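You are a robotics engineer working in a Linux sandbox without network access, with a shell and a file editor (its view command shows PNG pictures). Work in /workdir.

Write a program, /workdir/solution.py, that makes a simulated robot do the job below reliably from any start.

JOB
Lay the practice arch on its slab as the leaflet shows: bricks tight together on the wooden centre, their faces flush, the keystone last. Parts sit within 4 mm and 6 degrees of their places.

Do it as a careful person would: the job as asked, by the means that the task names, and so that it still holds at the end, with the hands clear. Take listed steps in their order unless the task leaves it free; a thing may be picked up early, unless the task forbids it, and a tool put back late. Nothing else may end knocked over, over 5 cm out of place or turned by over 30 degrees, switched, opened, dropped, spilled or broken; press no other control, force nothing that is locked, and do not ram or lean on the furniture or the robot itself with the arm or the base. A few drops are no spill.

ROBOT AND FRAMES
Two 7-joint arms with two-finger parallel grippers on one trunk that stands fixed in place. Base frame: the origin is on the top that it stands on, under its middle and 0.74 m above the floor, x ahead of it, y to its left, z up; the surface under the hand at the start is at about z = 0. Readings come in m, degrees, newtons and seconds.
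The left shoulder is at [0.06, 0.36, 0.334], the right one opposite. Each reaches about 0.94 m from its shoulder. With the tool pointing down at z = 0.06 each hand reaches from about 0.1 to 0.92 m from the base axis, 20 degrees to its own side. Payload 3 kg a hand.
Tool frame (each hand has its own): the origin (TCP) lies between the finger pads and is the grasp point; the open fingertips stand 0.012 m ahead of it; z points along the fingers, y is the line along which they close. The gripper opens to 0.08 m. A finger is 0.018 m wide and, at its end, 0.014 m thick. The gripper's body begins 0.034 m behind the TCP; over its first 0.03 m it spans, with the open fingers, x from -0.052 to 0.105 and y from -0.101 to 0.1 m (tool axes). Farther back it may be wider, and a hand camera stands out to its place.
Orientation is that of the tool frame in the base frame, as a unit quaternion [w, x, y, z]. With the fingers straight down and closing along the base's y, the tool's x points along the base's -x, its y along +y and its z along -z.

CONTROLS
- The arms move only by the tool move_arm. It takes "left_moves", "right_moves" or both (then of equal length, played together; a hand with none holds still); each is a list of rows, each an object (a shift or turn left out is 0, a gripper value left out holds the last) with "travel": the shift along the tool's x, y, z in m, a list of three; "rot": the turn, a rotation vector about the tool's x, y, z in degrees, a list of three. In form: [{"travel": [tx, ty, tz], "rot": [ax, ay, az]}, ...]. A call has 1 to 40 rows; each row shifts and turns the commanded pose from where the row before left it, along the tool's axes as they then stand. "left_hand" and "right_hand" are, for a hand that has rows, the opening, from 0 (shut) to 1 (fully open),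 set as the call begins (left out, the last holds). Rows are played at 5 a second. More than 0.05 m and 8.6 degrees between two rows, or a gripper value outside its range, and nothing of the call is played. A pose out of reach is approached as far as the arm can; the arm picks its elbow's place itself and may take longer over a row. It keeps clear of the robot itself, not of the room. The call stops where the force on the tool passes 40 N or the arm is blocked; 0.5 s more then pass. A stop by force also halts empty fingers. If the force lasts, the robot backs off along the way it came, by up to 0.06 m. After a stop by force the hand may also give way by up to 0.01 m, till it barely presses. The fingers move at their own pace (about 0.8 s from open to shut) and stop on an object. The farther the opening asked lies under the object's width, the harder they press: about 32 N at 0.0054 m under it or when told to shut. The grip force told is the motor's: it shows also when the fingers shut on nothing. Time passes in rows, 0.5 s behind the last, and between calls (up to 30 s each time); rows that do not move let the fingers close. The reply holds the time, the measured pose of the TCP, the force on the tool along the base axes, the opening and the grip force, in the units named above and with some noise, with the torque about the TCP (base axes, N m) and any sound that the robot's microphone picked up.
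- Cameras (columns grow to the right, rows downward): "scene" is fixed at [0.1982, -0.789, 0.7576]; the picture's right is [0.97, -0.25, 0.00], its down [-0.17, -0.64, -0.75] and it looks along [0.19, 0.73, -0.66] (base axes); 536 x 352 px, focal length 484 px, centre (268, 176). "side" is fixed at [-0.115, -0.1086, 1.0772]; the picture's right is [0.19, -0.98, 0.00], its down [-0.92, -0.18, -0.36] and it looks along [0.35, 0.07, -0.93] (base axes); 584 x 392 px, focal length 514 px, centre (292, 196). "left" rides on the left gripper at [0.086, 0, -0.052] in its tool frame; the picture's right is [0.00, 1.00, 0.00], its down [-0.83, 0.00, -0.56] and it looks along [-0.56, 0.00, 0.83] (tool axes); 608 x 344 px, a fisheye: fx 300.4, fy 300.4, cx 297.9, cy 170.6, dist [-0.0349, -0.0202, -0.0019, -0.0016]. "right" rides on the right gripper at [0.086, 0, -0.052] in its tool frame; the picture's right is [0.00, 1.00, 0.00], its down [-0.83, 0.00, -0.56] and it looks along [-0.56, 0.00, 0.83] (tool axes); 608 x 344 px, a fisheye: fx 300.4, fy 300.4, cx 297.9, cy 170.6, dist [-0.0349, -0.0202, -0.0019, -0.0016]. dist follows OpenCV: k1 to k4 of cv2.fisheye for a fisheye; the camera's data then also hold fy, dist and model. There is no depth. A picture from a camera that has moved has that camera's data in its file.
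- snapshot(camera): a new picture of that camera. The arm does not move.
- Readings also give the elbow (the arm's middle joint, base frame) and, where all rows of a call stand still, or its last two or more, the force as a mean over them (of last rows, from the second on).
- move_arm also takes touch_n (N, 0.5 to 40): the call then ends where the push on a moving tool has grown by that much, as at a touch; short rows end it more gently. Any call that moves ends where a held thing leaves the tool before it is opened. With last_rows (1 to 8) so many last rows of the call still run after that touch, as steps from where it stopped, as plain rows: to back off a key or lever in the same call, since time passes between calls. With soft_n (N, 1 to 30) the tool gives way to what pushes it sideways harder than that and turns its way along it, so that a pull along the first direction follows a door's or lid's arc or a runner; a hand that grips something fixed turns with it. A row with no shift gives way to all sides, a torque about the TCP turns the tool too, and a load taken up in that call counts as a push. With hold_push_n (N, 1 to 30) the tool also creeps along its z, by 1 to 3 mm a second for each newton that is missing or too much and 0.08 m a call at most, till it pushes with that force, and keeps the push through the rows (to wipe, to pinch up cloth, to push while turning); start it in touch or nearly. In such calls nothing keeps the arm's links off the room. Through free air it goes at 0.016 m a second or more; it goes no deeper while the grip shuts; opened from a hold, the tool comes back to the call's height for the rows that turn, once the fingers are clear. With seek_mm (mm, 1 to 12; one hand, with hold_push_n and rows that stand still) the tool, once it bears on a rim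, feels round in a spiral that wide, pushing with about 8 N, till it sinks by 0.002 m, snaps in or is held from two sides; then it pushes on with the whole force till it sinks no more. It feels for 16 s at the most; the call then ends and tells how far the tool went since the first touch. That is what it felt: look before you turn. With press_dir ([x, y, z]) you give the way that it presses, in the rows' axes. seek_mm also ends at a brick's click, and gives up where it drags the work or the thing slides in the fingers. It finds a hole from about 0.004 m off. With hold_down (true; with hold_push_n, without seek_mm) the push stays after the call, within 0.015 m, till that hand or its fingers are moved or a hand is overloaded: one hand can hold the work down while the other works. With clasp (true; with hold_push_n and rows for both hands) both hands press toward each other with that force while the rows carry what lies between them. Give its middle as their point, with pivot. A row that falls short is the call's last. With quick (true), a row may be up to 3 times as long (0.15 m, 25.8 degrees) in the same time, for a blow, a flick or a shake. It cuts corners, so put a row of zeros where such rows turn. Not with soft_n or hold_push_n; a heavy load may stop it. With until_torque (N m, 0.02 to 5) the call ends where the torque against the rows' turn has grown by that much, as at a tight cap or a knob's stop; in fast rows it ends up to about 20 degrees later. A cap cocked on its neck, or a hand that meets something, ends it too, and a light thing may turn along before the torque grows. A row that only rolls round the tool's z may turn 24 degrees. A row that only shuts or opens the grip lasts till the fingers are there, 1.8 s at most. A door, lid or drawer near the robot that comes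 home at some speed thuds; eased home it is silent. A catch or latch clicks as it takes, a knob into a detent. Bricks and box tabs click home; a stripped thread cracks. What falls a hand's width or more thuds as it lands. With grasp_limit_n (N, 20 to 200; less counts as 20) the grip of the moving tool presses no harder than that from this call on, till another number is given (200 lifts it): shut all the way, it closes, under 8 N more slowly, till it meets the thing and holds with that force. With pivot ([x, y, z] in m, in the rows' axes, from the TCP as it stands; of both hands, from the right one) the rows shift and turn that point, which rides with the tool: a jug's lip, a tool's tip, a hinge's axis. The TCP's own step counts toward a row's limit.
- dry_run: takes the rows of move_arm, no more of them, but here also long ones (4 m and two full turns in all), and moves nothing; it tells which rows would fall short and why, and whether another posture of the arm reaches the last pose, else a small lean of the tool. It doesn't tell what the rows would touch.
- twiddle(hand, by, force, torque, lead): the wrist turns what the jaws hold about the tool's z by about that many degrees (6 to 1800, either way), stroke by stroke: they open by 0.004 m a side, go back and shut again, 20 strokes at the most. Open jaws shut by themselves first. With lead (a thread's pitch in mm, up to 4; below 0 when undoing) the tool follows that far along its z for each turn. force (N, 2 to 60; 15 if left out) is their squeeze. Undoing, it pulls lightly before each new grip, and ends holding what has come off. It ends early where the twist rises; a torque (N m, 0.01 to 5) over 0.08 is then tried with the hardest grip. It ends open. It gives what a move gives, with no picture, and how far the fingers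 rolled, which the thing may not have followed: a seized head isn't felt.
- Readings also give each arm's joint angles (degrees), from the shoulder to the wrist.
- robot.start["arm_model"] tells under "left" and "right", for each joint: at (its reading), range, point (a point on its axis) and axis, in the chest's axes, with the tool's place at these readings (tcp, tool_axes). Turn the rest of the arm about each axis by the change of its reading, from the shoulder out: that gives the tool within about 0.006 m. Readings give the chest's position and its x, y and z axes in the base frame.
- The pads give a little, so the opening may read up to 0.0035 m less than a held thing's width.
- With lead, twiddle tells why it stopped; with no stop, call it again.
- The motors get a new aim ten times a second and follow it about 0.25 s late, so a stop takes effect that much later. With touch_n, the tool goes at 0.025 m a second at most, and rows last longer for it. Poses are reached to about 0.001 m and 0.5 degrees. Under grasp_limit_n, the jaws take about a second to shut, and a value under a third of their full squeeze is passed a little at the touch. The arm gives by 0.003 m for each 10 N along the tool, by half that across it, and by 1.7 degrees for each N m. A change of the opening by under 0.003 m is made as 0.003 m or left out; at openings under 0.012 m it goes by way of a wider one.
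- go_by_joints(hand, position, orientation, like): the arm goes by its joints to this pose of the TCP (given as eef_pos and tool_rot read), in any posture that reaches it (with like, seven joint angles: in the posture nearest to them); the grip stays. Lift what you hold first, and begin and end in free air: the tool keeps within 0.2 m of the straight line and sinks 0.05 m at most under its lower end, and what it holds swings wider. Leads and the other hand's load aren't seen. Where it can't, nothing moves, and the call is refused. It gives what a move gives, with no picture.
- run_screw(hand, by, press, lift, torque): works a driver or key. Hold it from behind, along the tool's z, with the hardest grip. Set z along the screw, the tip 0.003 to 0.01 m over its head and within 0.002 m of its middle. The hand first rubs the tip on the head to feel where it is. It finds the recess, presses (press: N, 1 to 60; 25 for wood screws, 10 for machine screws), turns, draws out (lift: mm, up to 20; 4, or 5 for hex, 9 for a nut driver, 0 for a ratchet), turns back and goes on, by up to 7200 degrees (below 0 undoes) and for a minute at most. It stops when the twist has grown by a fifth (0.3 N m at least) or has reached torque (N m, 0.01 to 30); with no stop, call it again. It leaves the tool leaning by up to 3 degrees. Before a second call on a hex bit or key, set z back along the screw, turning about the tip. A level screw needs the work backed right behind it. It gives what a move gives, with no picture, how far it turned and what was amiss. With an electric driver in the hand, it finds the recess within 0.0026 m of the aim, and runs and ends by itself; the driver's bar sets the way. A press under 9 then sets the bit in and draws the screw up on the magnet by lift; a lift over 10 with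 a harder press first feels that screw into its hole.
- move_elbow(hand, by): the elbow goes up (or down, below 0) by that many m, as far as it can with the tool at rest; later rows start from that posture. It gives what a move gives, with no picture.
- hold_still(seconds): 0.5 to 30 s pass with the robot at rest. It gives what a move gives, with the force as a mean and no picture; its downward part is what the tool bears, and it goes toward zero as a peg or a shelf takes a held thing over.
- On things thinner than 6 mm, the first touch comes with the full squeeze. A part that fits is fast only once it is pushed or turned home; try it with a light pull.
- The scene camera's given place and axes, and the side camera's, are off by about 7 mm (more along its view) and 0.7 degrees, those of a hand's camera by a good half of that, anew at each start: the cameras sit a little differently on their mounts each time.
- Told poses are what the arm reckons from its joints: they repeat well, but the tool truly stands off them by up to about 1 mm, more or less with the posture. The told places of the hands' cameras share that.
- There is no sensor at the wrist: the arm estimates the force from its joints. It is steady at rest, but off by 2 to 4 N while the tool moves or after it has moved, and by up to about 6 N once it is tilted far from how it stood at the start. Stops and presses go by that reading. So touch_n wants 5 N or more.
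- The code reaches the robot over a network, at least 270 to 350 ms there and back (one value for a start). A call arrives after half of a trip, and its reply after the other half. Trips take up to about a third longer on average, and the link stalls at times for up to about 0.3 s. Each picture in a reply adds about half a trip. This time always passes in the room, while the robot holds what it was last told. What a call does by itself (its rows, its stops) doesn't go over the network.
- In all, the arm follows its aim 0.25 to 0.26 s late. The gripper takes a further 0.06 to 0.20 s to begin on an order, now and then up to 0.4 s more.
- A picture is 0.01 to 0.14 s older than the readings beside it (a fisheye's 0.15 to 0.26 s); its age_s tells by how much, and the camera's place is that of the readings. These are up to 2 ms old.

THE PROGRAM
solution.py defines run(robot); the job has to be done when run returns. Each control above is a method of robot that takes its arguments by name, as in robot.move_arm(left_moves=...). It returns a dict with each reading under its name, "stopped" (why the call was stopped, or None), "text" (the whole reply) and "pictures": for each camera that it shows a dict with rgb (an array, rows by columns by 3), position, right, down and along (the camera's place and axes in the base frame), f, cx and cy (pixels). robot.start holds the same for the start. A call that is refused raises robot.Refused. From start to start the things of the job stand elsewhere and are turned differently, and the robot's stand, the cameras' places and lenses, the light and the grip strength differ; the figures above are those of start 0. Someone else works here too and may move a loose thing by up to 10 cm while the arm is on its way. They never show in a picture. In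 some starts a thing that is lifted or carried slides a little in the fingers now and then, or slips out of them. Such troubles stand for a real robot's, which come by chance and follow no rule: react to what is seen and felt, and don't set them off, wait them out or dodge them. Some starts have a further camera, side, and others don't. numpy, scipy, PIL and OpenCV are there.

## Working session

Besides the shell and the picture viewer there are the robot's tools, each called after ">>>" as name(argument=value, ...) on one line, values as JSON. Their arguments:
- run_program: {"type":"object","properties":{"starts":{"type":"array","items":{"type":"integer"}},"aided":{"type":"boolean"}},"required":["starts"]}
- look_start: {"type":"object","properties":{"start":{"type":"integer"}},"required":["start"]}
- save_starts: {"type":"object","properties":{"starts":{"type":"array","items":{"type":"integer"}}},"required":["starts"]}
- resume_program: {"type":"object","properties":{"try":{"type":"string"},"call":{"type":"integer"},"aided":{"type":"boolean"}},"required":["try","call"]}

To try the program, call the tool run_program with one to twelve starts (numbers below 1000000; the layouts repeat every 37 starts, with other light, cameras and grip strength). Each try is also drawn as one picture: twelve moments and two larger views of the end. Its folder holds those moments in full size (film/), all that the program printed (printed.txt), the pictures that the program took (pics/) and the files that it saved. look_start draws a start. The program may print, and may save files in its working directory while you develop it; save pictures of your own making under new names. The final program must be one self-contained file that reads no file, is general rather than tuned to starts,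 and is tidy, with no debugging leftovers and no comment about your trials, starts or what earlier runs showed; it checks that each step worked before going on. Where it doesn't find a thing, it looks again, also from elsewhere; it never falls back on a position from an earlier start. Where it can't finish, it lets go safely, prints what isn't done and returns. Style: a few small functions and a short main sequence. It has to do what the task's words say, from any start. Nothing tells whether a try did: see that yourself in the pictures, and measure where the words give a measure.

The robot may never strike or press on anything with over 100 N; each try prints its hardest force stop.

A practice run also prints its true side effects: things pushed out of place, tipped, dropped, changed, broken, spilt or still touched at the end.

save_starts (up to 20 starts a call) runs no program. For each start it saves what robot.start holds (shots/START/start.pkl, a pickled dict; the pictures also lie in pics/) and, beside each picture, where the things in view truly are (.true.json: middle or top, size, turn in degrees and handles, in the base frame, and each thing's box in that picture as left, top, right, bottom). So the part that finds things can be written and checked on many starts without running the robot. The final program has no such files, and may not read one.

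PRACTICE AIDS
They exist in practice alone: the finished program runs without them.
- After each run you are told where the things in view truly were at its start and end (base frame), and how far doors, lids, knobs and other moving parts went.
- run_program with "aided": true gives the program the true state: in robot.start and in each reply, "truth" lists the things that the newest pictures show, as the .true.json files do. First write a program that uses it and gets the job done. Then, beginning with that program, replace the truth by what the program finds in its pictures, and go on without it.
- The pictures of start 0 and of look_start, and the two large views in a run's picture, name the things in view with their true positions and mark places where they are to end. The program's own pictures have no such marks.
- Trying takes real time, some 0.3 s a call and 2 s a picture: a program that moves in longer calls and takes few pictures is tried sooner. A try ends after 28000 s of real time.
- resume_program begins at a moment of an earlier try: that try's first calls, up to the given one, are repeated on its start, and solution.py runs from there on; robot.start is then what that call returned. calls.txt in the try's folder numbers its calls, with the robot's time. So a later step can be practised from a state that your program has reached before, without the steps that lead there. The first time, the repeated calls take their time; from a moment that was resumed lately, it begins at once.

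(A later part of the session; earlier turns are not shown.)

```bash
cd /workdir && cat src/c_arm.py
```

```text
# ---------------------------------------------------------------- the arms' build

LINKS = [  # each joint's place in the link before it, and the number of its axis
    ((0, 0, 0), 2), ((0, 0, 0), 1), ((0, 0, 0.316), 2), ((0.0825, 0, 0), 1), ((-0.0825, 0, 0.384), 2), ((0, 0, 0), 1),
    ((-0.088, 0, 0.207), 2),
]
BALLS = np.array([  # link, x, y, z and radius, in mm, of the balls that make up an arm
    (0, 0, 0, -290, 80), (0, 0, 0, -230, 70), (0, 0, 0, -170, 62), (0, 0, -10, -110, 60), (0, 0, -45, -55, 56), (0, 0, -72, 0, 58),
    (1, 0, 0, 0, 56), (1, 0, 72, 0, 58), (1, 0, 45, 55, 56), (1, 0, 10, 120, 60), (1, 0, 0, 190, 60),
    (2, 0, 0, -70, 60), (2, 82, 55, 0, 58), (3, 0, -55, 0, 58), (3, -82, 0, 90, 60),
    (4, 0, 0, -225, 58), (4, 0, 50, -175, 50), (4, 0, 85, -110, 36), (4, 0, 85, -55, 42), (4, 0, 75, 0, 56),
    (5, 0, 0, 0, 55), (5, -88, 20, 0, 56), (5, -88, 0, 60, 48),
    (6, 0, 0, -115, 47), (6, 0, 58, -130, 32), (6, 0, 72, -85, 34), (6, 0, -72, -85, 34), (6, 0, 82, -52, 21), (6, 0, -82, -52, 21),
    (6, 90, 0, -60, 22), (6, 0, 38, -10, 18), (6, 0, -38, -10, 18),
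])
RADII, BASE, FOREARM, LOWER_ARM, OUTER_ARM = BALLS[:, 4] * MM, slice(0, 11), slice(12, 23), slice(15, None), slice(11, None)
FROM_OWN, FROM_OTHER, FROM_TRUNK = RADII + MM * np.array([  # the balls, with the berth that the robot gives them
    [31, 36, 39] + [6] * 29, [31, 36, 39] + [40] * 29, [12] * 15 + [34] * 17])
SWINGS = np.radians([0, 8, -8, 18, -18, 30, -30, 45, -45, 60, -60])[:, None]  # of the wrist round the tool
STOPS = np.array([(-135, -55, -162, 38, -162, -22, -207), (135, 97, 162, 173, 162, 177, 117)])
SLACK = (30, 25, 30, 14, 40, 40, 30)  # how far from its stops a joint is at ease
PARKED = np.array([45, -25, -60, 120, -20, 85, -45])


def dot(a, b):
    return (a * b).sum(-1, keepdims=True)


def tightness(gap, easy):
    """A cost that rises from 0 at an easy gap to 8 at none, and steeply from there on."""
    share = np.maximum(0, 1 - gap / easy)
    return 8 * share ** 2 + 1000 * np.maximum(0, share - 1)


def gap_between(centres, radii, others, other_radii):
    """The least gap between two sets of balls."""
    squares = dot(centres, centres) + (dot(others, others) - 2 * others @ centres.swapaxes(-1, -2)).swapaxes(-1, -2)
    return (np.sqrt(abs(squares)) - radii[:, None] - other_radii).min((-2, -1))


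def gap_to(things, centres, radii):
    """A lower bound of the gap between a set of balls and the things or the table."""
    distance = centres[..., 2].copy()
    for thing in things:
        bound = norm(centres - thing.middle, axis=-1) - thing.shape.radius
        near = bound < radii + 0.06
        local = apply(inv(thing.pose), centres[near])
        bound[near] = np.maximum(bound[near], np.min([(local @ p[:, :3].T + p[:, 3]).max(1) for p in thing.shape.planes], 0))
        distance = np.minimum(distance, bound)
    return (distance - radii).min(-1)


class Linkage:
    """An arm's kinematics. Its methods take whole arrays of postures (joint readings) or of tool poses."""

    def __init__(self, side):
        self.side, self.shoulder = side, np.array([0.06, 0.36 * side, 0.334])
        self.signs = np.array([-side if axis == 2 else 1 for _, axis in LINKS])

    def neighbour(self):
        """The balls of the other arm, which is parked while this one moves."""
        return Linkage(-self.side).balls(PARKED)

    def chain(self, postures):
        """The frames of the seven links; the last is the tool's."""
        frames = [frame(*self.shoulder)]
        for (offset, axis), angle in zip(LINKS, np.moveaxis(np.radians(postures * self.signs), -1, 0)):
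            link, i, j = np.zeros((*angle.shape, 4, 4)) + frame(*offset), (axis + 1) % 3, (axis + 2) % 3
            link[..., i, i] = link[..., j, j] = np.cos(angle)
            link[..., j, i], link[..., i, j] = np.sin(angle), -np.sin(angle)
            frames.append(frames[-1] @ link)
        return np.stack(frames[1:], -3)

    def balls(self, postures):
        frames = self.chain(postures)[..., :3, :]
        spots = (np.c_[BALLS[:, 1:4] * MM, np.ones(len(BALLS))][BALLS[:, 0] == link] for link in range(7))
        return np.concatenate([spot @ frames[..., link, :, :].swapaxes(-1, -2) for link, spot in enumerate(spots)], -2)

    @np.errstate(invalid="ignore", divide="ignore")
    def postures(self, poses):
        """For each pose an elbow-up posture for each of the SWINGS; NaN where there is none."""
        x, y, z, place = np.moveaxis(poses[..., None, :3, :], -1, 0)
        hub = place - self.shoulder - 0.207 * z
        back = unit(dot(hub, z) * z - hub)
        back = np.cos(SWINGS) * back + np.sin(SWINGS) * np.cross(z, back)
        reach, line = norm(hub + 0.088 * back, axis=-1, keepdims=True), unit(hub + 0.088 * back)
        (upper, lower), kinks = np.hypot(0.0825, [0.316, 0.384]), np.arctan2(0.0825, [0.316, 0.384])
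        elbow = np.arccos((reach ** 2 - upper ** 2 - lower ** 2) / (2 * upper * lower)) + kinks.sum()
        slant = np.arccos((reach ** 2 + lower ** 2 - upper ** 2) / (2 * reach * lower)) + kinks[1]
        bend = np.arctan2(-dot(line, back), dot(line, z)) - np.arccos(np.cos(slant) / np.hypot(dot(line, back), dot(line, z)))
        forearm = np.cos(bend) * z - np.sin(bend) * back
        inner = unit(dot(line, forearm) * forearm - line)
        hinge, upper_arm = np.cross(forearm, inner), np.cos(elbow) * forearm - np.sin(elbow) * inner
        rise = np.cross(upper_arm, hinge)[..., 2:]
        east, north, up = np.split(upper_arm, 3, -1)
        angles = [np.arctan2(rise * north, rise * east), np.sign(rise) * np.arccos(up), np.arctan(hinge[..., 2:] / rise), elbow,
                  np.arctan2(-dot(np.cross(z, back), inner), dot(np.cross(z, back), hinge)), bend,
                  np.arctan2(-dot(back, y), dot(back, x))]
        middle = STOPS.mean(0)
        return (np.degrees(np.concatenate(angles, -1)) * self.signs - middle + 180) % 360 - 180 + middle

    def strain(self, postures, scene=()):
        """A cost for how near the joints are to their stops, the arm to the robot itself, and the forearm to things."""
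        costs = tightness(np.minimum(postures - STOPS[0], STOPS[1] - postures), SLACK).sum(-1)
        possible = costs < 100
        balls = self.balls(postures[possible])
        own = gap_between(balls[:, LOWER_ARM], RADII[LOWER_ARM], balls[:, BASE], FROM_OWN[BASE])
        other = gap_between(balls[:, OUTER_ARM], RADII[OUTER_ARM], self.neighbour, FROM_OTHER)
        trunk = (norm(balls[..., :2], axis=-1) - FROM_TRUNK).min(-1)
        room = gap_to(scene, balls[:, FOREARM], RADII[FOREARM]) - 0.008
        costs[possible] += sum(tightness(gap, 0.03) for gap in (own, other, trunk, room))
        return np.where(possible, costs + (postures[..., 4] / 90) ** 2, np.inf)

    def raised(self, posture, height):
        """A posture like that one, with the tool lifted to the height as far as the joints allow."""
        goal = self.chain(posture)[6]
        goal[2, 3] = max(goal[2, 3], height)
        for share in (0.3, 0.5, 1):
            here, *probes = self.chain(posture + np.eye(8, 7, -1))[:, 6]
            slopes = np.array([step_to(here, probe) for probe in probes]).T
            posture = np.clip(posture + share * np.linalg.lstsq(slopes, step_to(here, goal), rcond=0.01)[0], *STOPS)
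        return posture

    def drawn_in(self, posture, share):
        """The posture that share of the way to one in which the hand is high up, at half reach."""
        x, y, _ = self.chain(posture)[5, :3, 3] - self.shoulder
        bearing = np.clip(-self.side * np.degrees(np.arctan2(y, x)), -70, 60)
        return posture + share * ((bearing, -10, 0, 130, 0, 60, posture[6]) - posture)


def spaced(path, strides):
    """Postures along the path, after its first, that are at most the strides apart in each joint."""
    return np.vstack([np.linspace(a, b, int(max(abs(b - a) / strides)) + 2)[1:] for a, b in zip(path, path[1:])])


# ---------------------------------------------------------------- moving

class Trouble(Exception):
    """A step did not go as meant; the spot, if any, is where to look for what has changed."""

    def __init__(self, what, spot=None, lost=None):
        super().__init__(what)
        self.spot, self.lost = spot, lost


class Arm(Linkage):
    def __init__(self, robot, name):
        super().__init__(1 if name == "left" else -1)
        self.robot, self.name, self.other = robot, name, None
        self.mount, self.load, self.grasp = np.zeros(6), None, None
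        self.unseen, self.failed = 0, []  # looks in a row that missed the load; poses from which a step failed
        self.read(robot.start)

    @property
    def parked(self):
        return abs(self.posture - PARKED).max() < 20

    def read(self, reply):
        self.pose, self.posture = frame(*reply[f"{self.name}_eef_pos"]), np.array(reply[f"{self.name}_joint angles"])
        self.pose[:3, :3] = Rotation.from_quat(np.roll(reply[f"{self.name}_tool_rot"], -1)).as_matrix()
        self.width, self.stopped = reply[f"{self.name}_width"], reply.get("stopped")
        if self.load:
            self.load.pose = self.pose @ inv(self.grasp)
            if self.width < 0.02 or "left the" in (self.stopped or ""):
                lost, self.load = self.load, None
                raise Trouble(f"the {lost.kind} has slipped from the fingers", lost.middle, lost)

    def move(self, goal, stride=0.02, **options):
        """Goes straight to the goal; tells whether it got there."""
        distance, angle = apart(self.pose, goal)
        count, rows, here = min(40, int(max(distance / stride, angle / 8)) + 1), [], self.pose
        shift, spin = (goal - here)[:3, 3] / count, step_to(here, goal)[3:] / count
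        for _ in range(count):
            step = np.r_[shift @ here[:3, :3], spin]
            rows.append({"travel": step[:3].tolist(), "rot": np.degrees(spin).tolist()})
            here = nudged(here, step)
        self.read(self.robot.move_arm(**{f"{self.name}_moves": rows}, **options))
        return not self.stopped and apart(self.pose, goal)[0] < 6 * MM

    def feel(self, goal, force=8):
        """Goes slowly to the goal, unless it touches something."""
        return self.move(goal, stride=5 * MM, touch_n=force)

    def grip(self, width):
        still = [{"travel": [0, 0, 0]}] * 3
        self.read(self.robot.move_arm(**{f"{self.name}_moves": still, f"{self.name}_hand": min(1, width / 0.08)}))

    def look(self):
        self.read(self.robot.hold_still(seconds=0.5))
        view = View(self.robot.snapshot(camera=self.name)["pictures"][self.name], self.mount, self.width)
        self.pose = view.tool
        if self.load:
            self.load.pose = self.pose @ inv(self.grasp)
            view.carried[self.load] = Thing(self.load.kind, self.load.pose)
        return view

    def fail(self, pose, what, spot=None):
        self.failed.append(pose)
        return Trouble(what, spot)

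    def has_failed(self, pose):
        return any(alike(pose, other) for other in self.failed)

    def hazard(self, postures, scene):
        """A cost for how near the arm, with its hand and load, comes to things in these postures."""
        centres, radii = self.balls(postures)[:, LOWER_ARM], RADII[LOWER_ARM]
        if self.load:
            points, tools = apply(inv(self.grasp), self.load.shape.probes[::5]), self.chain(postures)[:, 6]
            centres = np.hstack([centres, points @ tools[:, :3, :3].swapaxes(1, 2) + tools[:, None, :3, 3]])
            radii = np.r_[radii, np.zeros(len(points))]
        bottoms = centres[..., 2] - radii
        low = tightness(bottoms.min(1), 0.14) / 4 + ((centres[..., 0] + radii > 0.54) & (bottoms < 0.29)).any(1)
        return low + tightness(gap_to([t for t in scene if t is not self.load], centres, radii) - 0.005, 0.04)

    def route(self, end, scene):
        """Postures that lead to the end one, raised and drawn in as far as is needed to pass over everything."""
        routes = []
        for height in np.arange(0.12, 0.35, 0.055):
            ups = [self.raised(posture, height) for posture in (self.posture, end)]
            for share in (0, 0.3, 0.6, 1):
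                path = [self.posture, ups[0], *(self.drawn_in(up, share) for up in ups), ups[1], end]
                path = [a for a, b in zip(path, path[1:]) if a is self.posture or abs(a - b).max() > 3] + [end]
                steps = spaced(path, (3, 3, 3, 3, 6, 6, 10))
                costs = 0.2 + 0.3 * np.minimum(self.strain(steps), 60) + self.hazard(steps, scene)
                routes.append((costs.sum() + 2 * len(path), path))
        return min(routes, key=lambda route: route[0])[1]

    def travel(self, end, scene):
        """Goes by the joints to the end posture, once the other arm is parked."""
        if end is not PARKED:
            self.other.park(scene)
        path = self.route(end, scene)
        note("route", self, path, scene)
        for posture in spaced(path, (70, 70, 70, 70, 90, 90, 360)):
            if abs(posture - self.posture).max() > 0.3:
                self.go(posture, self.chain(end)[6])

    def go(self, posture, aim):
        """Goes to the posture by the joints or, where that is refused, along the same way in straight steps."""
        pose = self.chain(posture)[6]
        place, turn = pose[:3, 3].tolist(), np.roll(Rotation.from_matrix(pose[:3, :3]).as_quat(), 1).tolist()
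        try:
            self.read(self.robot.go_by_joints(hand=self.name, position=place, orientation=turn, like=posture.tolist()))
        except self.robot.Refused:
            all(self.move(self.chain(step)[6], stride=0.04) for step in spaced([self.posture, posture], 25))
        if self.stopped:
            raise self.fail(aim, f"the {self.name} arm was held up on its way", self.pose[:3, 3])
        if not alike(self.pose, pose):
            raise self.fail(aim, f"the {self.name} arm finds no way")

    def park(self, scene):
        if not self.parked:
            self.travel(PARKED, scene)

    def easiest(self, poses, scene):
        """What it costs to pass the poses with one and the same swing, and the posture at the first of them."""
        postures = self.postures(np.array(poses))
        costs = self.strain(postures, [t for t in scene if t is not self.load]).max(0)
        return costs.min(), postures[0, costs.argmin()]

    def go_to_one(self, poses, costs, scene):
        """Goes to whichever of the poses is cheapest, with the strain and hazard counted in; tells whether one would do."""
        postures = self.postures(np.array(poses))
        costs = self.strain(postures) + np.array([c + 99 * self.has_failed(pose) for c, pose in zip(costs, poses)])[:, None]
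        postures, costs = postures[costs < 30], costs[costs < 30]
        costs = costs + 3 * self.hazard(postures, scene)
        if costs.min(initial=30) < 30:
            self.travel(postures[(costs + abs(postures - self.posture).max(1) / 150).argmin()], scene)
        return costs.min(initial=30) < 30
```

```bash
cd /workdir && cat src/d_plan.py
```

```text
# ---------------------------------------------------------------- planning

# Approach and grasp are tool poses in the part's frame, before and after the fingers have drawn it straight.
# A plan without a place sets the part down on the table, or pushes it along if its grasp lies beside the part.
Plan = namedtuple("Plan", "cost arm part approach grasp goal place")
GRIP_POINTS = {  # x and z of where the pads go for laying, in mm, the best first
    "centre": [(0, 50), (0, 59)], "pier": [(4, 27), (4, 31)], "skewback": [(10, 26), (10, 33), (22, 33)],
    "brick": [(0, 40), (0, 49)], "keystone": [(0, 54), (0, 64)],
}
SKEWS = [(0, frame())] + [(cost, frame(**{axis: sign * angle})) for sign in (1, -1) for cost, axis, angle in [
    (3, "roll", 8), (5, "yaw", 15), (7, "roll", 15), (10, "yaw", 25), (14, "roll", 22), (18, "yaw", 35)]]
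PUSHES = [(abs(roll) / 10, frame(pitch=pitch, roll=roll) @ frame(yaw=yaw) @ DOWN)  # tool poses for a push along x
          for roll in range(-45, 46, 15) for pitch in (0, -25, -45) for yaw in range(0, 360, 30)]
LIFT = {"centre": 0.04, "pier": 0.076, "skewback": 0.045, "brick": 0.062, "keystone": 0.062}  # frees it from its place


@functools.cache
def laying_grasps(kind):
    """Grasps that hold a part by its two flat faces and leave its bed free, each with a cost."""
    return [(2 * min(rank, 1) + (pitch / 30) ** 2, frame(x * MM, 0, z * MM, pitch=pitch) @ frame(yaw=yaw) @ DOWN)
            for rank, (x, z) in enumerate(GRIP_POINTS[kind]) for pitch in range(-56, 57, 8) for yaw in (0, 180)]


@functools.cache
def all_grasps(kind):
    """Grasps by any two faces that are about parallel, each with a cost."""
    shape, grasps = SHAPES[kind], []
    normals, offsets = shape.planes[0][:, :3], shape.planes[0][:, 3]
    pad = np.array([(0, 0, 0), (4, 0, 0), (-4, 0, 0), (0, 0, 4), (0, 0, -4)]) * MM
    for turn, x, z in itertools.product([frame(), frame(yaw=90), frame(roll=90)], range(-24, 25, 8), range(-24, 25, 8)):
        spot = frame(*shape.points.mean(0)) @ turn @ frame(x * MM, 0, z * MM)
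        depths, rates = -(apply(spot, pad) @ normals.T + offsets), normals @ spot[:3, 1]
        ahead, behind = (np.min(depths / np.maximum(sign * rates, 1e-9), axis=1) for sign in (1, -1))
        if depths.min() > 0 and max(np.ptp(ahead), np.ptp(behind)) < 1.3 * MM and ahead[0] + behind[0] < 0.073:
            cost = (x * x + z * z) / 400 + (turn[1, 1] < 0.5)
            grasps += [(cost, spot @ frame(y=(ahead[0] - behind[0]) / 2, pitch=pitch) @ frame(yaw=yaw) @ DOWN)
                       for pitch in range(0, 360, 10) for yaw in (0, 180)]
    return grasps


def opening(kind, approach):
    """How far the fingers open, in mm, to pass the part; beside it they stay shut."""
    if SHAPES[kind].distance(approach[None, :3, 3]) > 0.02:
        return 0
    x, y, z = apply(inv(approach), SHAPES[kind].points).T
    return min(80, round(2 * abs(y[(abs(x) < 0.03) & (z < 0.014)]).max(initial=0) / MM + 8))


def lifted(kind, pose, place):
    """The pose of a part that has been drawn out of its place, or lifted off the table."""
    return pose @ frame(z=LIFT[kind]) if place else frame(z=0.05) @ pose


def taking(plan):
    return plan.part.pose, plan.approach, plan.part.place


def leaving(plan):
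    return plan.goal, plan.grasp, plan.place


def halfway(plan):
    return (plan.part.pose + plan.goal) / 2, plan.grasp, None


def passage(kind, pose, grasp, place):
    """The tool's poses as it takes or leaves a part: from where it stands off, in to the part, to where that is lifted."""
    return [pose @ grasp @ frame(z=-back) for back in (0.1, 0.06, 0.03, 0)] + [lifted(kind, pose, place) @ grasp]


def over_table(tools):
    """How far hand and fingers stay over the table."""
    corners = np.vstack([HAND.corners, finger_shape(54).corners])
    return (tools[..., 2, :3] @ corners.T).min(-1) + tools[..., 2, 3] - 1.5 * MM


def crowding(arm, part, pose, grasp, place, scene):
    """A cost for how narrowly arm and hand pass things as they take or leave the part at that pose."""
    poses, others = passage(part.kind, pose, grasp, place), [t for t in scene if t is not part]
    fingers = finger_shape(opening(part.kind, grasp))
    body = min(apply(poses[3], HAND.corners)[:, 2].min(), clearance(HAND, poses[3], [Thing(part.kind, pose)]))
    tips = apply(poses[3], fingers.corners)[:, 2].min()
    if arm.has_failed(poses[0]) or arm.has_failed(poses[4]) or (
            pose is not part.pose and clearance(part.shape, pose, [t for t in others if t.loose]) < 0):
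        return np.inf
    for tool in poses[3::-1] + poses[4:]:
        body, tips = min(body, clearance(HAND, tool, others)), min(tips, clearance(fingers, tool, others))
        if body < 2 * MM or tips < 0:
            return np.inf
    return max(0, 3 - body / 0.005) ** 2 + max(0, 2 - tips / 0.002) ** 2 + arm.easiest(poses, scene)[0] / 2


def within_reach(plans, end, limit):
    """Those of the plans that stay under the limit with the arm's strain at that end counted in."""
    for arm in dict.fromkeys(plan.arm for plan in plans):
        own = [plan for plan in plans if plan.arm is arm]
        tools, numbers = np.unique([np.matmul(*end(plan)[:2]) for plan in own], axis=0, return_inverse=True)
        costs = np.where((tools[:, 2, 2] < -0.42) & (over_table(tools) > 0), 6 * (1 + tools[:, 2, 2]), np.inf)
        costs[costs < limit] += arm.strain(arm.postures(tools[costs < limit])).min(-1) / 2
        yield from (plan._replace(cost=plan.cost + cost) for plan, cost in zip(own, costs[numbers.ravel()]) if plan.cost + cost < limit)


def ranked(plans, ends, scene, limit):
    """Those of the plans that stay under the limit with reach and room at these ends counted in, the cheapest first."""
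    for end in ends:
        plans = list(within_reach(plans, end, limit))
    heap, known = sorted((plan.cost, number, 0, plan) for number, plan in enumerate(plans)), {}
    while heap and heap[0][0] < limit:
        cost, number, passed, plan = heapq.heappop(heap)
        if passed == len(ends):
            yield plan._replace(cost=cost)
            continue
        pose, grasp, place = ends[passed](plan)
        key = plan.arm, (pose @ grasp).tobytes()
        if key not in known:
            known[key] = crowding(plan.arm, plan.part, pose, grasp, place, scene)
        heapq.heappush(heap, (cost + known[key], number, passed + 1, plan))


def holds(site, part, grasps, limit):
    """Plans, still without a goal, to take the part with one of the grasps or to keep hold of it."""
    if arm := site.holder:
        return [Plan(0, arm, part, arm.grasp, twin @ arm.grasp, None, None) for twin in TWINS[part.kind]]
    approaches = ((cost, grasp, twin @ grasp) for twin in TWINS[part.kind] for cost, grasp in grasps)
    return [Plan(cost + extra, arm, part, approach @ skew, grasp, None, None)
            for cost, grasp, approach in approaches if part.pose[2] @ approach[:, 2] < -0.3
            for extra, skew in (SKEWS[:1] if part.place else SKEWS) if cost + extra < limit for arm in site.arms]


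def layings(site, parts, places, limit):
    """Plans that take one of the parts straight to one of the places."""
    goals = {place: site.slab.pose @ PLACES[place] for place in places}
    plans = [plan._replace(goal=goals[place], place=place) for part in parts for place in places
             for plan in holds(site, part, laying_grasps(part.kind), limit) if abs(plan.grasp[1, 1]) > 0.9]
    return ranked(plans, [leaving] if site.holder else [leaving, taking], site.scene, limit)


def free_poses(site, part, rest):
    """Poses in which the part could rest among the things on the table, each with a cost."""
    others = [t for t in site.scene if t is not part]
    for x, y in itertools.product(*(np.arange(a, b, 0.05) for a, b in zip(*site.bounds))):
        if (site.area @ (x, y, 1)).max() < -0.03 and clearance(part.shape, frame(x, y) @ rest, others) > -0.02:
            for yaw in range(0, 360, 40):
                pose = frame(x, y, 0, yaw) @ rest
                room = clearance(part.shape, pose, others)
                if room > 0.01:
                    yield 100 * (0.03 - room) + 2 * norm(pose[:2, 3] - part.middle[:2]), pose


def shiftings(site, part, rests, limit):
    """Plans that set the part down on a free spot in one of the rests; a few for each of some different grasps."""
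    for rest in rests:
        grasps = [(cost, grasp) for cost, grasp in all_grasps(part.kind) if rest[2] @ grasp[:, 2] < -0.42 and over_table(rest @ grasp) > 0]
        goals, taken = None, []
        for take in ranked(holds(site, part, grasps, limit), [] if site.holder else [taking], site.scene, limit):
            if not any(arm is take.arm and alike(grasp, take.approach, 25) for arm, grasp in taken):
                goals = goals or list(free_poses(site, part, rest))
                plans = [take._replace(cost=take.cost + cost, goal=goal) for cost, goal in goals]
                yield from itertools.islice(ranked(plans, [leaving], site.scene, limit), 0, 18, 3)
                taken.append((take.arm, take.approach))
            if len(taken) == 6:
                break


def rightings(site, part, limit):
    return shiftings(site, part, RESTS[part.kind][:part.rest], limit)


def pushings(site, part, limit):
    """Plans that push the part square to one of its sides; one for each spot that it can get to."""
    others = [t for t in site.scene if t is not part]
    for plane in part.shape.planes[0] @ inv(part.pose):
        ahead = -unit(plane[:2])
        spot = part.middle[:2] + ahead * (plane @ (*part.middle, 1) - 0.032)
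        start = inv(part.pose) @ frame(*spot, 0.024, yaw=np.degrees(np.arctan2(*ahead[::-1])))
        for length in np.arange(0.02, 0.15, 0.02) if abs(plane[2]) < 0.3 else ():
            goal = frame(*ahead * length) @ part.pose
            if clearance(part.shape, goal, others) < 0.005 or (site.area @ (*goal[:2, 3], 1)).max() > 0:
                break
            plans = [Plan(cost, arm, part, start @ tool, start @ tool, goal, None) for cost, tool in PUSHES for arm in site.arms]
            yield from itertools.islice(ranked(plans, [taking, halfway, leaving], site.scene, limit), int(length > 0.05))


def leads_to(plan, search, *arguments):
    """Whether the search finds something once the plan's part is at its goal."""
    before, plan.part.pose = plan.part.pose, plan.goal
    found = any(search(*arguments))
    plan.part.pose = before
    return found


def advances(site, part, places, limit):
    yield from layings(site, [part], places, limit)
    yield from rightings(site, part, limit)


def ways(site, parts, places, limit):
    """Plans that lay one of the parts, else right it, else shift it to where it can be laid or righted."""
    yield from layings(site, parts, places, limit)
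    for part in parts:
        yield from (plan for plan in rightings(site, part, limit) if leads_to(plan, advances, site, part, places, limit))
    for part in parts:
        yield from rightings(site, part, limit)
    for part in parts:
        plans = shiftings(site, part, RESTS[part.kind][part.rest:part.rest + 1], limit)
        yield from (plan for plan in plans if leads_to(plan, advances, site, part, places, limit))


def hinders(kind, pose, plan):
    """Whether such a thing at that pose would be in the way of the plan."""
    costs = ([crowding(plan.arm, plan.part, *end(plan), things) for things in ([], [Thing(kind, pose)])]
             for end in ([taking, leaving] if plan.place else [taking]))
    return any(beside > alone + 2 for alone, beside in costs)


def clearings(site, part, places, limit):
    """Plans that move other parts out of the way of the best plan that there would be for this one without them."""
    scene, others = site.scene, [t for t in site.scene if t.loose and t is not part]
    site.scene = [t for t in scene if t not in others]
    wish = next(ways(site, [part], places, limit), None)
    site.scene = scene
    for other in others:
        if wish and hinders(other.kind, other.pose, wish):
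            plans = itertools.chain(shiftings(site, other, RESTS[other.kind][:other.rest + 1], limit), pushings(site, other, limit))
            yield from (plan for plan in plans if not hinders(other.kind, plan.goal, wish))


def plans_for(site, parts, places):
    """Ways to get on, roomy ones first: with one of the parts, else by clearing its way or pushing it into the open.

    What is in the hand comes first, then what has fallen on or against the slab, or was laid too early.
    """
    laid = [site.slab, *site.slab.riders]
    strays = [t for t in site.scene if t.loose and t.rest == len(RESTS[t.kind]) and clearance(t.shape, t.pose, laid) < 0.01]
    strays += [t for t in laid if t.kind == "keystone" and t.place not in places]
    for part, limit in itertools.product([site.holder.load] if site.holder else strays, (20, 45)):
        yield from advances(site, part, places if part in parts else [], limit)
    for limit in () if site.holder else (20, 45):
        yield from ways(site, parts, places, limit)
        for part in (part for part in parts if part.loose):
            yield from clearings(site, part, places, limit)
            plans = sorted(pushings(site, part, limit), key=lambda plan: plan.cost)
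            yield from (plan for plan in plans if leads_to(plan, ways, site, [part], places, limit))
```

```bash
cd /workdir && cat src/e_job.py && cat src/zz_debug.txt
```

```text
# ---------------------------------------------------------------- keeping track of things

SURVEY = [  # eye, target and yaw for the left hand; the right hand's are their mirror images
    ((0.42, 0.55, 0.45), (0.45, 0.58, 0), 0), ((0.42, 0.55, 0.40), (0.22, 0.62, 0), -130),
    ((0.40, 0.33, 0.45), (0.38, 0.25, 0), -90), ((0.42, 0.12, 0.40), (0.20, 0.10, 0), -170),
    ((0.42, 0.08, 0.45), (0.47, 0.08, 0), -15),
]
TABLE = (-0.1, -1.0), (0.8, 0.8)
ROUGHLY_LEVEL = leeway(np.eye(4), (5, 5, 0.7), (0.1, 0.1, 2))


def walls(ahead, right, left):
    """Bounds for the arms, a hand's width beyond these lines; what the room holds out there is not known."""
    return [Thing("wall", frame(ahead)), Thing("wall", frame(y=right, yaw=-90)), Thing("wall", frame(y=left, yaw=90))]


class Site:
    """The arms, and what is known of the things on the table."""

    def __init__(self, robot):
        self.arms = left, right = Arm(robot, "left"), Arm(robot, "right")
        left.other, right.other = right, left
        self.scene = walls(0.57, -0.63, 0.63) + [Thing("pillar", frame(*arm.shoulder[:2])) for arm in self.arms]
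        self.slab, self.area, self.bounds = None, None, None
        self.doubts = []  # spots where things may have changed
        self.surveys, self.inspected = 0, 0

    @property
    def holder(self):
        return next((arm for arm in self.arms if arm.load), None)

    def missing(self):
        return list((Counter(kind for kind, _ in PLACES) - Counter(t.kind for t in self.scene)).elements())

    def forget(self, part):
        self.scene.remove(part)
        if part.place:
            self.slab.riders.remove(part)

    def unsettled(self):
        """The laid parts that can still shift: not those on pins, nor the centre once it is boxed in."""
        boxed = any(part.kind == "skewback" for part in self.slab.riders)
        return [part for part in self.slab.riders if part.kind in VOUSSOIRS or part.kind == "centre" and not boxed]

    def next_step(self):
        """The parts for the first of the leaflet's steps that is not done, and the places open to them."""
        laid = {part.place: part for part in self.slab.riders}
        for places in STEPS:
            for place in places:
                if place in laid and laid[place].askew and laid[place].lays < 3:
                    return [laid[place]], [place]
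            if free := [place for place in places if place not in laid]:
                return [t for t in self.scene if t.kind == places[0][0] and not t.place], free
        return [], []


def looking(eye, target, yaw):
    """The tool pose at which its camera looks from the eye at the target."""
    along = unit(np.subtract(target, eye))
    down = unit(np.cross(along, frame(yaw=yaw)[:3, 1]))
    camera = frame(*eye)
    camera[:3, :3] = np.c_[np.cross(down, along), down, along]
    return camera @ inv(CAMERA)


def survey(site):
    """Looks over the whole table, from other places each time; the first time it calibrates the hand cameras."""
    views, mounts = [], [arm.mount for arm in site.arms]
    shift = apply(frame(yaw=137 * site.surveys), np.array([0.04 * bool(site.surveys), 0, 0]))
    site.surveys += 1
    for arm in site.arms:
        mirror = np.array([1, arm.side, 1])
        arm.failed.clear()
        for eye, target, yaw in SURVEY:
            if arm.go_to_one([looking(eye * mirror + shift, target * mirror, yaw * arm.side)], [0], site.scene):
                views.append(arm.look())
    if site.slab:
        return take_stock(site, views, site.bounds[0] - 0.2, site.bounds[1] + 0.2)
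    scene = detect(["slab"], EdgeMap(views, *TABLE, cell=5 * MM), [], least=0.3, reaches=(8, 5, 4), blur=2.5)
    if scene:
        fit(scene, views, reaches=(10, 8, 5, 3, 2, 1.5), mounts=mounts)
        leaflets = detect(["leaflet"] * 2, EdgeMap(views, (0.3, -1), (0.9, 1), cell=8 * MM), scene, least=0.5,
                          reaches=(20, 12, 8, 5, 3, 2), blur=1.2)
        fixed = [Thing("stand", leaflet.pose) for leaflet in leaflets]
        scene += detect(site.missing(), EdgeMap(views, *TABLE), scene + fixed)
        fit(scene, views, fixed, reaches=(2, 1.5, 1.5), mounts=mounts)
        hull = ConvexHull(np.vstack([apply(t.pose, t.shape.corners)[:, :2] for t in scene]))
        site.area, site.bounds = hull.equations, (hull.min_bound, hull.max_bound)
        site.slab, site.scene = scene[0], site.scene + scene + fixed
        site.scene[:3] = walls(max([t.pose[0, 3] for t in leaflets], default=0.6),
                               min(-0.63, hull.min_bound[1] - 0.15), max(0.63, hull.max_bound[1] + 0.15))


def look_around(site, spot):
    """Looks at the spot from three sides, if it can with the arm that is loaded or else nearer, and takes stock."""
    views, spot = [], np.array([*spot[:2], 0.03])
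    for bearing in (60, 180, 300):
        eyes = [apply(frame(*spot, yaw=bearing + swing), np.array([0.13, 0, height])) for swing in (0, 35, -35) for height in (0.3, 0.4)]
        poses = [looking(eye, spot, yaw) for eye in eyes for yaw in range(0, 360, 30)]
        for arm in sorted(site.arms, key=lambda arm: norm(spot - arm.shoulder) - 9 * bool(arm.load)):
            if arm.go_to_one(poses, [10 * pose[2, 3] for pose in poses], site.scene):
                views.append(arm.look())
                break
    site.doubts = [other for other in site.doubts if norm(other[:2] - spot[:2]) > 0.08]
    if views:
        take_stock(site, views, spot[:2] - 0.25, spot[:2] + 0.25)


def play(part):
    """How a loose part may be off from where it is thought to be."""
    return ROUGHLY_LEVEL if part.rest < len(RESTS[part.kind]) else leeway(np.eye(4), (3, 3, 3), (4, 4, 4))


def gone(thing, views, scene, ways=ROUGHLY_LEVEL, least=0.4):
    """Measures a thing anew if the views show enough of it; tells whether they show that it is not there."""
    return agreement(thing, views, scene)[1] > 40 * len(views) ** 0.5 and not measure(thing, views, scene, ways, least=least)


def take_stock(site, views, low, high):
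    """Forgets what the views show to be gone, and searches that part of the table for what is missing."""
    scene, slab = site.scene, site.slab
    def within(thing):
        return (low < thing.middle[:2]).all() and (thing.middle[:2] < high).all()
    for part in [t for t in scene if t.loose and within(t) and all(t is not a.load for a in site.arms)]:
        if gone(part, views, scene, play(part)):
            site.forget(part)
    if within(slab):
        if gone(slab, views, scene):
            others = [t for t in scene if t is not slab and not t.place]
            for found in detect(["slab"], EdgeMap(views, low, high, cell=5 * MM), others, least=0.3, reaches=(8, 5, 3, 2)):
                slab.move_to(found.pose @ frame(yaw=180 * (apart(found.pose, slab.pose)[1] > 90)))
        if measure(slab, views, scene, ROUGHLY_LEVEL):
            for part in site.unsettled():
                check_laid(site, part, views)
    note("stock", site, views, low, high)
    found = detect(site.missing(), EdgeMap(views, low, high), scene, tipped=True)
    note("found", [(t.kind, t.middle.round(3), t.pose[2, :3].round(1)) for t in found], "missing before", site.missing())
    scene += found


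def check_laid(site, part, views):
    """Measures how a part sits in its place."""
    if gone(part, views, site.scene, leeway(part.pose, (2, 2, 1), (2, 3, 2))):
        site.forget(part)
    else:
        distance, angle = part.off(site.slab.pose @ PLACES[part.place])
        part.askew = distance > 3 * MM or angle > 4
        note("released", part, site.slab.pose @ PLACES[part.place])


# ---------------------------------------------------------------- handling parts

LOOKOUT_COSTS, LOOKOUTS = zip(*(  # tool poses beside the slab and across it, from which both its ends show past a load
    (abs(abs(yaw) - 90) / 30 + 15 * (height - aside), frame(yaw=yaw) @ frame(-aside, 0, height) @ DOWN)
    for yaw in (90, -90, 60, -60, 120, -120) for aside in (0.12, 0.06, 0) for height in (0.17, 0.21, 0.25, 0.29)))
SLIDES = [frame(x * MM, 0, z * MM, pitch=pitch) for x, z, pitch in [
    (0, 7, 0), (7, 0, 0), (-7, 0, 0), (0, 0, 12), (0, 0, -12), (0, 14, 0), (0, -7, 0), (0, 7, 25), (0, 7, -25), (0, 0, 40), (0, 0, -40)]]


def check_load(arm, view, scene):
    """Measures how the part lies in the fingers, where it may have slid."""
    if agreement(arm.load, [view], scene)[1] > 30:
        starts = [view.tool @ slide @ inv(view.tool) for slide in SLIDES]
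        arm.unseen = 0 if measure(arm.load, [view], scene, leeway(view.tool, (3, 1, 3), (3, 4, 2)), starts) else arm.unseen + 1
        arm.grasp = inv(arm.load.pose) @ view.tool
        if arm.unseen > 1:
            raise Trouble(f"the {arm.load.kind} is not seen in the fingers", view.tool[:3, 3])


def pick(site, plan):
    _, arm, part, approach, grasp = plan[:5]
    scene, views, poses = site.scene, [], passage(part.kind, *taking(plan))
    arm.grip(opening(part.kind, approach) * MM)
    arm.travel(arm.easiest(poses, scene)[1], scene)
    for stand_off in (frame(z=-0.04), frame()):
        views.append(arm.look())
        if not measure(part, views, scene, play(part)):
            raise Trouble(f"the {part.kind} is no longer where it was", part.middle)
        if not arm.feel(part.pose @ approach @ stand_off):
            raise arm.fail(poses[0], f"the hand did not get to the {part.kind}", part.middle)
    arm.grip(0)
    if arm.width < 0.02:
        raise Trouble(f"the fingers missed the {part.kind}", part.middle)
    arm.load, arm.grasp, arm.unseen, above = part, grasp, 0, lifted(part.kind, part.pose, part.place) @ approach
    if part.place:
        part.place = None
        site.slab.riders.remove(part)
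    if not arm.move(above) and arm.stopped:
        raise arm.fail(poses[0], f"the {part.kind} did not come up", part.middle)
    check_load(arm, arm.look(), scene)


def carry(site, plan, goal):
    """Takes the load to where it is just clear of its goal."""
    arm, part = plan.arm, plan.part
    distance, angle = apart(arm.grasp, plan.grasp)
    if (distance > 5 * MM or angle > 6) and crowding(arm, part, goal, arm.grasp, plan.place, site.scene) > 45:
        raise Trouble(f"the {part.kind} is not held as planned")
    cost, posture = arm.easiest(passage(part.kind, goal, arm.grasp, plan.place)[::-1], site.scene)
    if cost == np.inf:
        raise arm.fail(lifted(part.kind, goal, plan.place) @ plan.grasp, f"the {part.kind}'s goal is out of reach")
    arm.travel(posture, site.scene)


def let_go(arm, width):
    arm.load = None
    arm.grip(width)
    arm.move(arm.pose @ frame(z=-0.1), stride=0.025)


def set_down(site, plan):
    arm, part = plan.arm, plan.part
    carry(site, plan, plan.goal)
    check_load(arm, arm.look(), site.scene)
    above = arm.pose
    arm.feel(plan.goal @ arm.grasp)
    if part.off(plan.goal)[0] > 4 * MM:
        raise arm.fail(above, f"the {part.kind} did not get down to the table", part.middle)
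    let_go(arm, (opening(part.kind, arm.grasp) + 2) * MM)
    part.pose = plan.goal
    if gone(part, [arm.look()], site.scene):
        raise Trouble(f"the {part.kind} did not stay where it was put", part.middle)


def put_away(site, arm):
    """Lowers the load, however it is held, onto a free spot and lets go."""
    part, spots = arm.load, list(free_poses(site, arm.load, np.eye(4)))
    if spots:
        arm.go_to_one([frame(z=0.15) @ pose @ DOWN for _, pose in spots], [3 * cost for cost, _ in spots], site.scene)
    arm.feel(frame(z=0.016 - arm.pose[2, 3]) @ arm.pose)
    let_go(arm, 0.08)
    site.forget(part)
    site.doubts.append(arm.pose[:3, 3])


def take_aim(site, arm, views, ways, least):
    """Adds a view, and measures the load and the slab in the same pictures."""
    views.append(arm.look())
    check_load(arm, views[-1], site.scene)
    if gone(site.slab, views, site.scene, ways, least):
        raise Trouble("the slab is no longer where it was", site.slab.middle)


def lay(site, plan):
    arm, part, slab, place = plan.arm, plan.part, site.slab, PLACES[plan.place]
    if arm.go_to_one(slab.pose @ LOOKOUTS, LOOKOUT_COSTS, site.scene):
        take_aim(site, arm, [], ROUGHLY_LEVEL, 0.4)
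    carry(site, plan, slab.pose @ place)
    above, views = arm.pose, []
    for height in (LIFT[part.kind] - 0.008 if part.kind in PINNED else 0.012, -0.5 * MM):
        take_aim(site, arm, views, leeway(np.eye(4), (2, 2, 0.7), (0.1, 0.1, 0.3)), 0.25)
        note("aim", part, slab.pose @ place)
        arm.feel(slab.pose @ place @ frame(z=height) @ arm.grasp, 10)
    for force in (12, 15, 20):
        x, y, height = step_to(slab.pose @ place, part.pose)[:3]
        if height > 1.5 * MM:
            note("NOTE", "short", part.kind, (np.array([x, y, height]) * 1000).round(1))
            arm.feel(slab.pose @ place @ frame(x, y, -0.5 * MM) @ arm.grasp, force)
    note("seated", part, slab.pose @ place)
    part.lays += 1
    if step_to(slab.pose @ place, part.pose)[2] > 3 * MM:
        arm.move(above)
        arm.failed += [above] * (part.lays > 1)
        raise Trouble(f"the {part.kind} did not go home", slab.middle)
    let_go(arm, (opening(part.kind, arm.grasp) + 2) * MM)
    part.place = plan.place
    slab.riders.append(part)
    views = [arm.look()]
    measure(slab, views, site.scene, ROUGHLY_LEVEL)
    check_laid(site, part, views)
    if part.askew or part not in site.scene:
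        raise Trouble(f"the {part.kind} does not sit right", slab.middle)


# ---------------------------------------------------------------- the job

def free_hands(site):
    """Draws empty hands back from whatever they are at, and puts a load away if it is not known how it is held."""
    for arm in site.arms:
        if arm.load:
            arm.grip(0)
            if arm.unseen > 1:
                put_away(site, arm)
        elif arm.pose[2, 3] < 0.18:
            arm.grip(max(arm.width + 0.002, 0.056))
            arm.move(arm.pose @ frame(z=-0.05))


def advance(site):
    """Does the next thing that is to be done; tells whether there was one."""
    parts, places = site.next_step() if site.slab else ([], [None])
    if site.slab and places in ([], STEPS[-1]) and site.inspected != len(site.slab.riders):
        site.inspected = len(site.slab.riders)
        site.doubts.append(site.slab.middle)
    if site.slab and site.doubts:
        free_hands(site)
        look_around(site, site.doubts[-1])
        return True
    if not places:
        return False
    plan = next(plans_for(site, parts, places), None) if parts or site.holder else None
    note("plan", plan)
    if not plan:
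        if site.surveys > 4:
            return False
        if site.holder:
            put_away(site, site.holder)
        survey(site)
        return True
    if site.holder:
        plan.arm.grasp = plan.grasp
    else:
        pick(site, plan)
    (lay if plan.place else set_down)(site, plan)
    return True


def withdraw(site):
    if site.holder:
        put_away(site, site.holder)
    free_hands(site)
    for arm in site.arms:
        arm.park(site.scene)


def keep_at(site, action, rounds):
    """Repeats the action as long as it has more to do or runs into trouble."""
    for _ in range(rounds):
        try:
            if not action(site):
                return
        except Trouble as trouble:
            print(trouble)
            note("TROUBLE", trouble)
            site.doubts += [] if trouble.spot is None else [trouble.spot]
            if trouble.lost:
                site.forget(trouble.lost)


def run(robot):
    site = Site(robot)
    for arm in site.arms:
        arm.move(frame(z=0.38 - arm.pose[2, 3]) @ arm.pose, stride=0.04)
    keep_at(site, advance, 120)
    keep_at(site, withdraw, 4)
    laid = [part.place for part in site.slab.riders if not part.askew] if site.slab else []
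    undone = [f"{kind} {number:+d}" for kind, number in PLACES if (kind, number) not in laid]
    print("Not laid: " + ", ".join(undone) if undone else "The arch is laid.")


# ================= development harness =================
import pickle, traceback, time as _time
_LOG = open("log.txt", "w")
_VIEWS = []
_STATE = {"t": 0, "truth": None, "n": 0}
_NAME = {'arch slab': 'slab', 'arch centre': 'centre', 'pier brick': 'pier', 'skewback': 'skewback', 'arch brick': 'brick', 'keystone': 'keystone'}


def _v(step):
    return "(%.1f %.1f %.1f | %.1f %.1f %.1f)" % (*(step[:3] * 1000), *np.degrees(step[3:]))


def _say(*a):
    print("%6.1f c%d v%d" % (_STATE["t"], _STATE["n"], len(_VIEWS) - 1), *a, file=_LOG, flush=True)


def _mid(thing, pose):
    m = frame(*thing.shape.middle)
    return step_to(pose @ m, thing.pose @ m)


_print, _TROUBLES, _PLANS, _T0 = print, [], [], _time.time()


def print(*a, **k):
    if "file" in k or str(a[0]).startswith(("CRASH", "Not laid", "The arch")):
        _print(*a, **k)


def note(what, *a):
    if what == "TROUBLE":
        _TROUBLES.append(str(a[0]))
        if len(_TROUBLES) > 4 and len(set(_TROUBLES[-5:])) == 1 and "slipped" not in _TROUBLES[-1] or len(_TROUBLES) > 30:
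            _say(what, *a)
            raise RuntimeError("dev abort: " + str(a[0]))
    if what == "refit":
        agreement(a[0], a[4], a[5])
        _say("refit", a[0].kind, _v(_mid(a[0], a[1])), "rating %.2f" % a[2], "n%d" % a[3], agreement.parts[0].round(2), agreement.parts[1].round(), "z %.1f" % (a[0].pose[2, 3] * 1000))
        _VIEWS[-1].setdefault("fits", []).append((a[0].kind, a[1], a[0].pose, [(r.kind, r.pose) for r in a[0].riders]))
    elif what == "route":
        arm, path = a[:2]; steps = spaced(path, (3, 3, 3, 3, 6, 6, 10))
        _say("route", arm.name, len(path), "strain %.0f hazard %.0f" % (arm.strain(steps).max(), arm.hazard(steps, a[2]).max()), path[-1].round().astype(int))
    elif what == "stock":
        _VIEWS[-1]["stock"] = dict(n=len(a[1]), low=a[2], high=a[3], scene=[(t.kind, t.pose, t.place, any(t is r.load for r in a[0].arms)) for t in a[0].scene],
                                   carried=[[(t.kind, t.pose) for t in v.carried.values()] for v in a[1]])
    elif what == "plan":
        p = a[0]
        if p is None:
            _say("PLAN none")
        else:
            _say("PLAN", p.arm.name, p.part.kind, p.part.pose[:3, 3].round(3), "->", p.goal[:3, 3].round(3), p.place,
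                 "cost %.1f" % p.cost, "grasp", (p.grasp[:3, 3] * 1000).round(), "lean/pitch", np.degrees(np.arcsin(np.clip(p.grasp[1::-1, 2], -1, 1))).round(), "x", "AXIS" + "xyz"[abs(p.grasp[:3, 1]).argmax()], "rest", p.part.rest, "skew", round(min(apart(t @ p.grasp, p.approach)[1] for t in TWINS[p.part.kind])))
            _PLANS.append((p.part.kind, p.place, *p.goal[:2, 3].round(2)))
            if _PLANS.count(_PLANS[-1]) > 7 or _time.time() - _T0 > 3600:
                raise RuntimeError("dev abort: loop or time")
    elif what in ("aim", "seated", "released", "final"):
        _say(what.upper(), a[0].kind, _v(_mid(a[0], a[1])))
    else:
        _say(what, *a)


class _Proxy:
    def __init__(self, robot):
        self._r, self.start, self.Refused = robot, robot.start, robot.Refused
        self._known = []
        self._watch(robot.start)

    def _watch(self, r):
        T = r.get("truth")
        if T is None:
            return
        T = T["things"] if isinstance(T, dict) else T
        for t in T:
            if t["name"] in _NAME or t["name"] == "leaflet":
                c = np.array(t["centre"])
                same = [k for k in self._known if k["name"] == t["name"] and norm(np.array(k["centre"]) - c) < 0.004]
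                if not same:
                    self._known.append(t)
                    if _STATE["n"] > 45 and len(_VIEWS) > 10:
                        _say("   truth", t["name"], t["centre"], t["yaw"], t["tilt"])

    def __getattr__(self, name):
        def call(**k):
            try:
                r = getattr(self._r, name)(**k)
            except self.Refused as e:
                _STATE["n"] += 1
                _say("NOTE refused", name, e, np.round(k.get("like", 0)).astype(int))
                raise
            _STATE["n"] += 1
            _STATE["t"] = r.get("time") or _STATE["t"]
            if name == "snapshot":
                _VIEWS.append({"hand": k["camera"], "pic": r["pictures"][k["camera"]], "truth": r.get("truth"), "reading": _STATE["last"]})
                self._watch(r)
            elif name == "dry_run":
                if "every row is in reach" not in r["text"]:
                    _say("   dry:", r["text"][:260])
            else:
                _STATE["last"] = {a: b for a, b in r.items() if a not in ("pictures", "truth")}
                h = "left" if "left_moves" in k or k.get("hand") == "left" else "right"
                extra = [x for x in r["text"].split("\n") if "sound" in x or "hear" in x or "thud" in x]
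                if r.get("stopped") or extra:
                    _say("   STOP", h, r.get("stopped"), r[h + "_wrist_force"], "w", r[h + "_width"], extra)
                elif name == "move_arm" and ("touch_n" in k or k.get(h + "_hand") == 0):
                    _say("   mv", h, "F", r[h + "_wrist_force"], "w", r[h + "_width"], r[h + "_grasp_force"], "q", np.round(r[h + "_joint angles"]).astype(int))
                elif name == "go_by_joints" and abs(np.array(r[h + "_joint angles"]) - k["like"]).max() > 12:
                    _say("NOTE posture", np.round(k["like"]).astype(int), np.round(r[h + "_joint angles"]).astype(int))
            return r
        return call


_run, _Arm, _ARMS = run, Arm, []


class Arm(_Arm):
    def __init__(self, *a):
        super().__init__(*a)
        _ARMS.append(self)


def run(robot):
    t0 = _time.time()
    proxy = _Proxy(robot)
    try:
        _run(proxy)
    except Exception as e:
        _say("CRASH", traceback.format_exc())
        print("CRASH", repr(e)[:200])
    _print(len(_TROUBLES), "troubles:", "; ".join(dict.fromkeys(_TROUBLES))[:400])
    _say("real", round(_time.time() - t0), "cpu", round(_time.process_time()))
    for v in _VIEWS:
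        v["pic"] = {k: (cv2.imencode(".png", x)[1] if k == "rgb" else x) for k, x in v["pic"].items()}
    pickle.dump({"views": _VIEWS, "mounts": {a.name: a.mount for a in _ARMS}}, open("log.pkl", "wb"))
```

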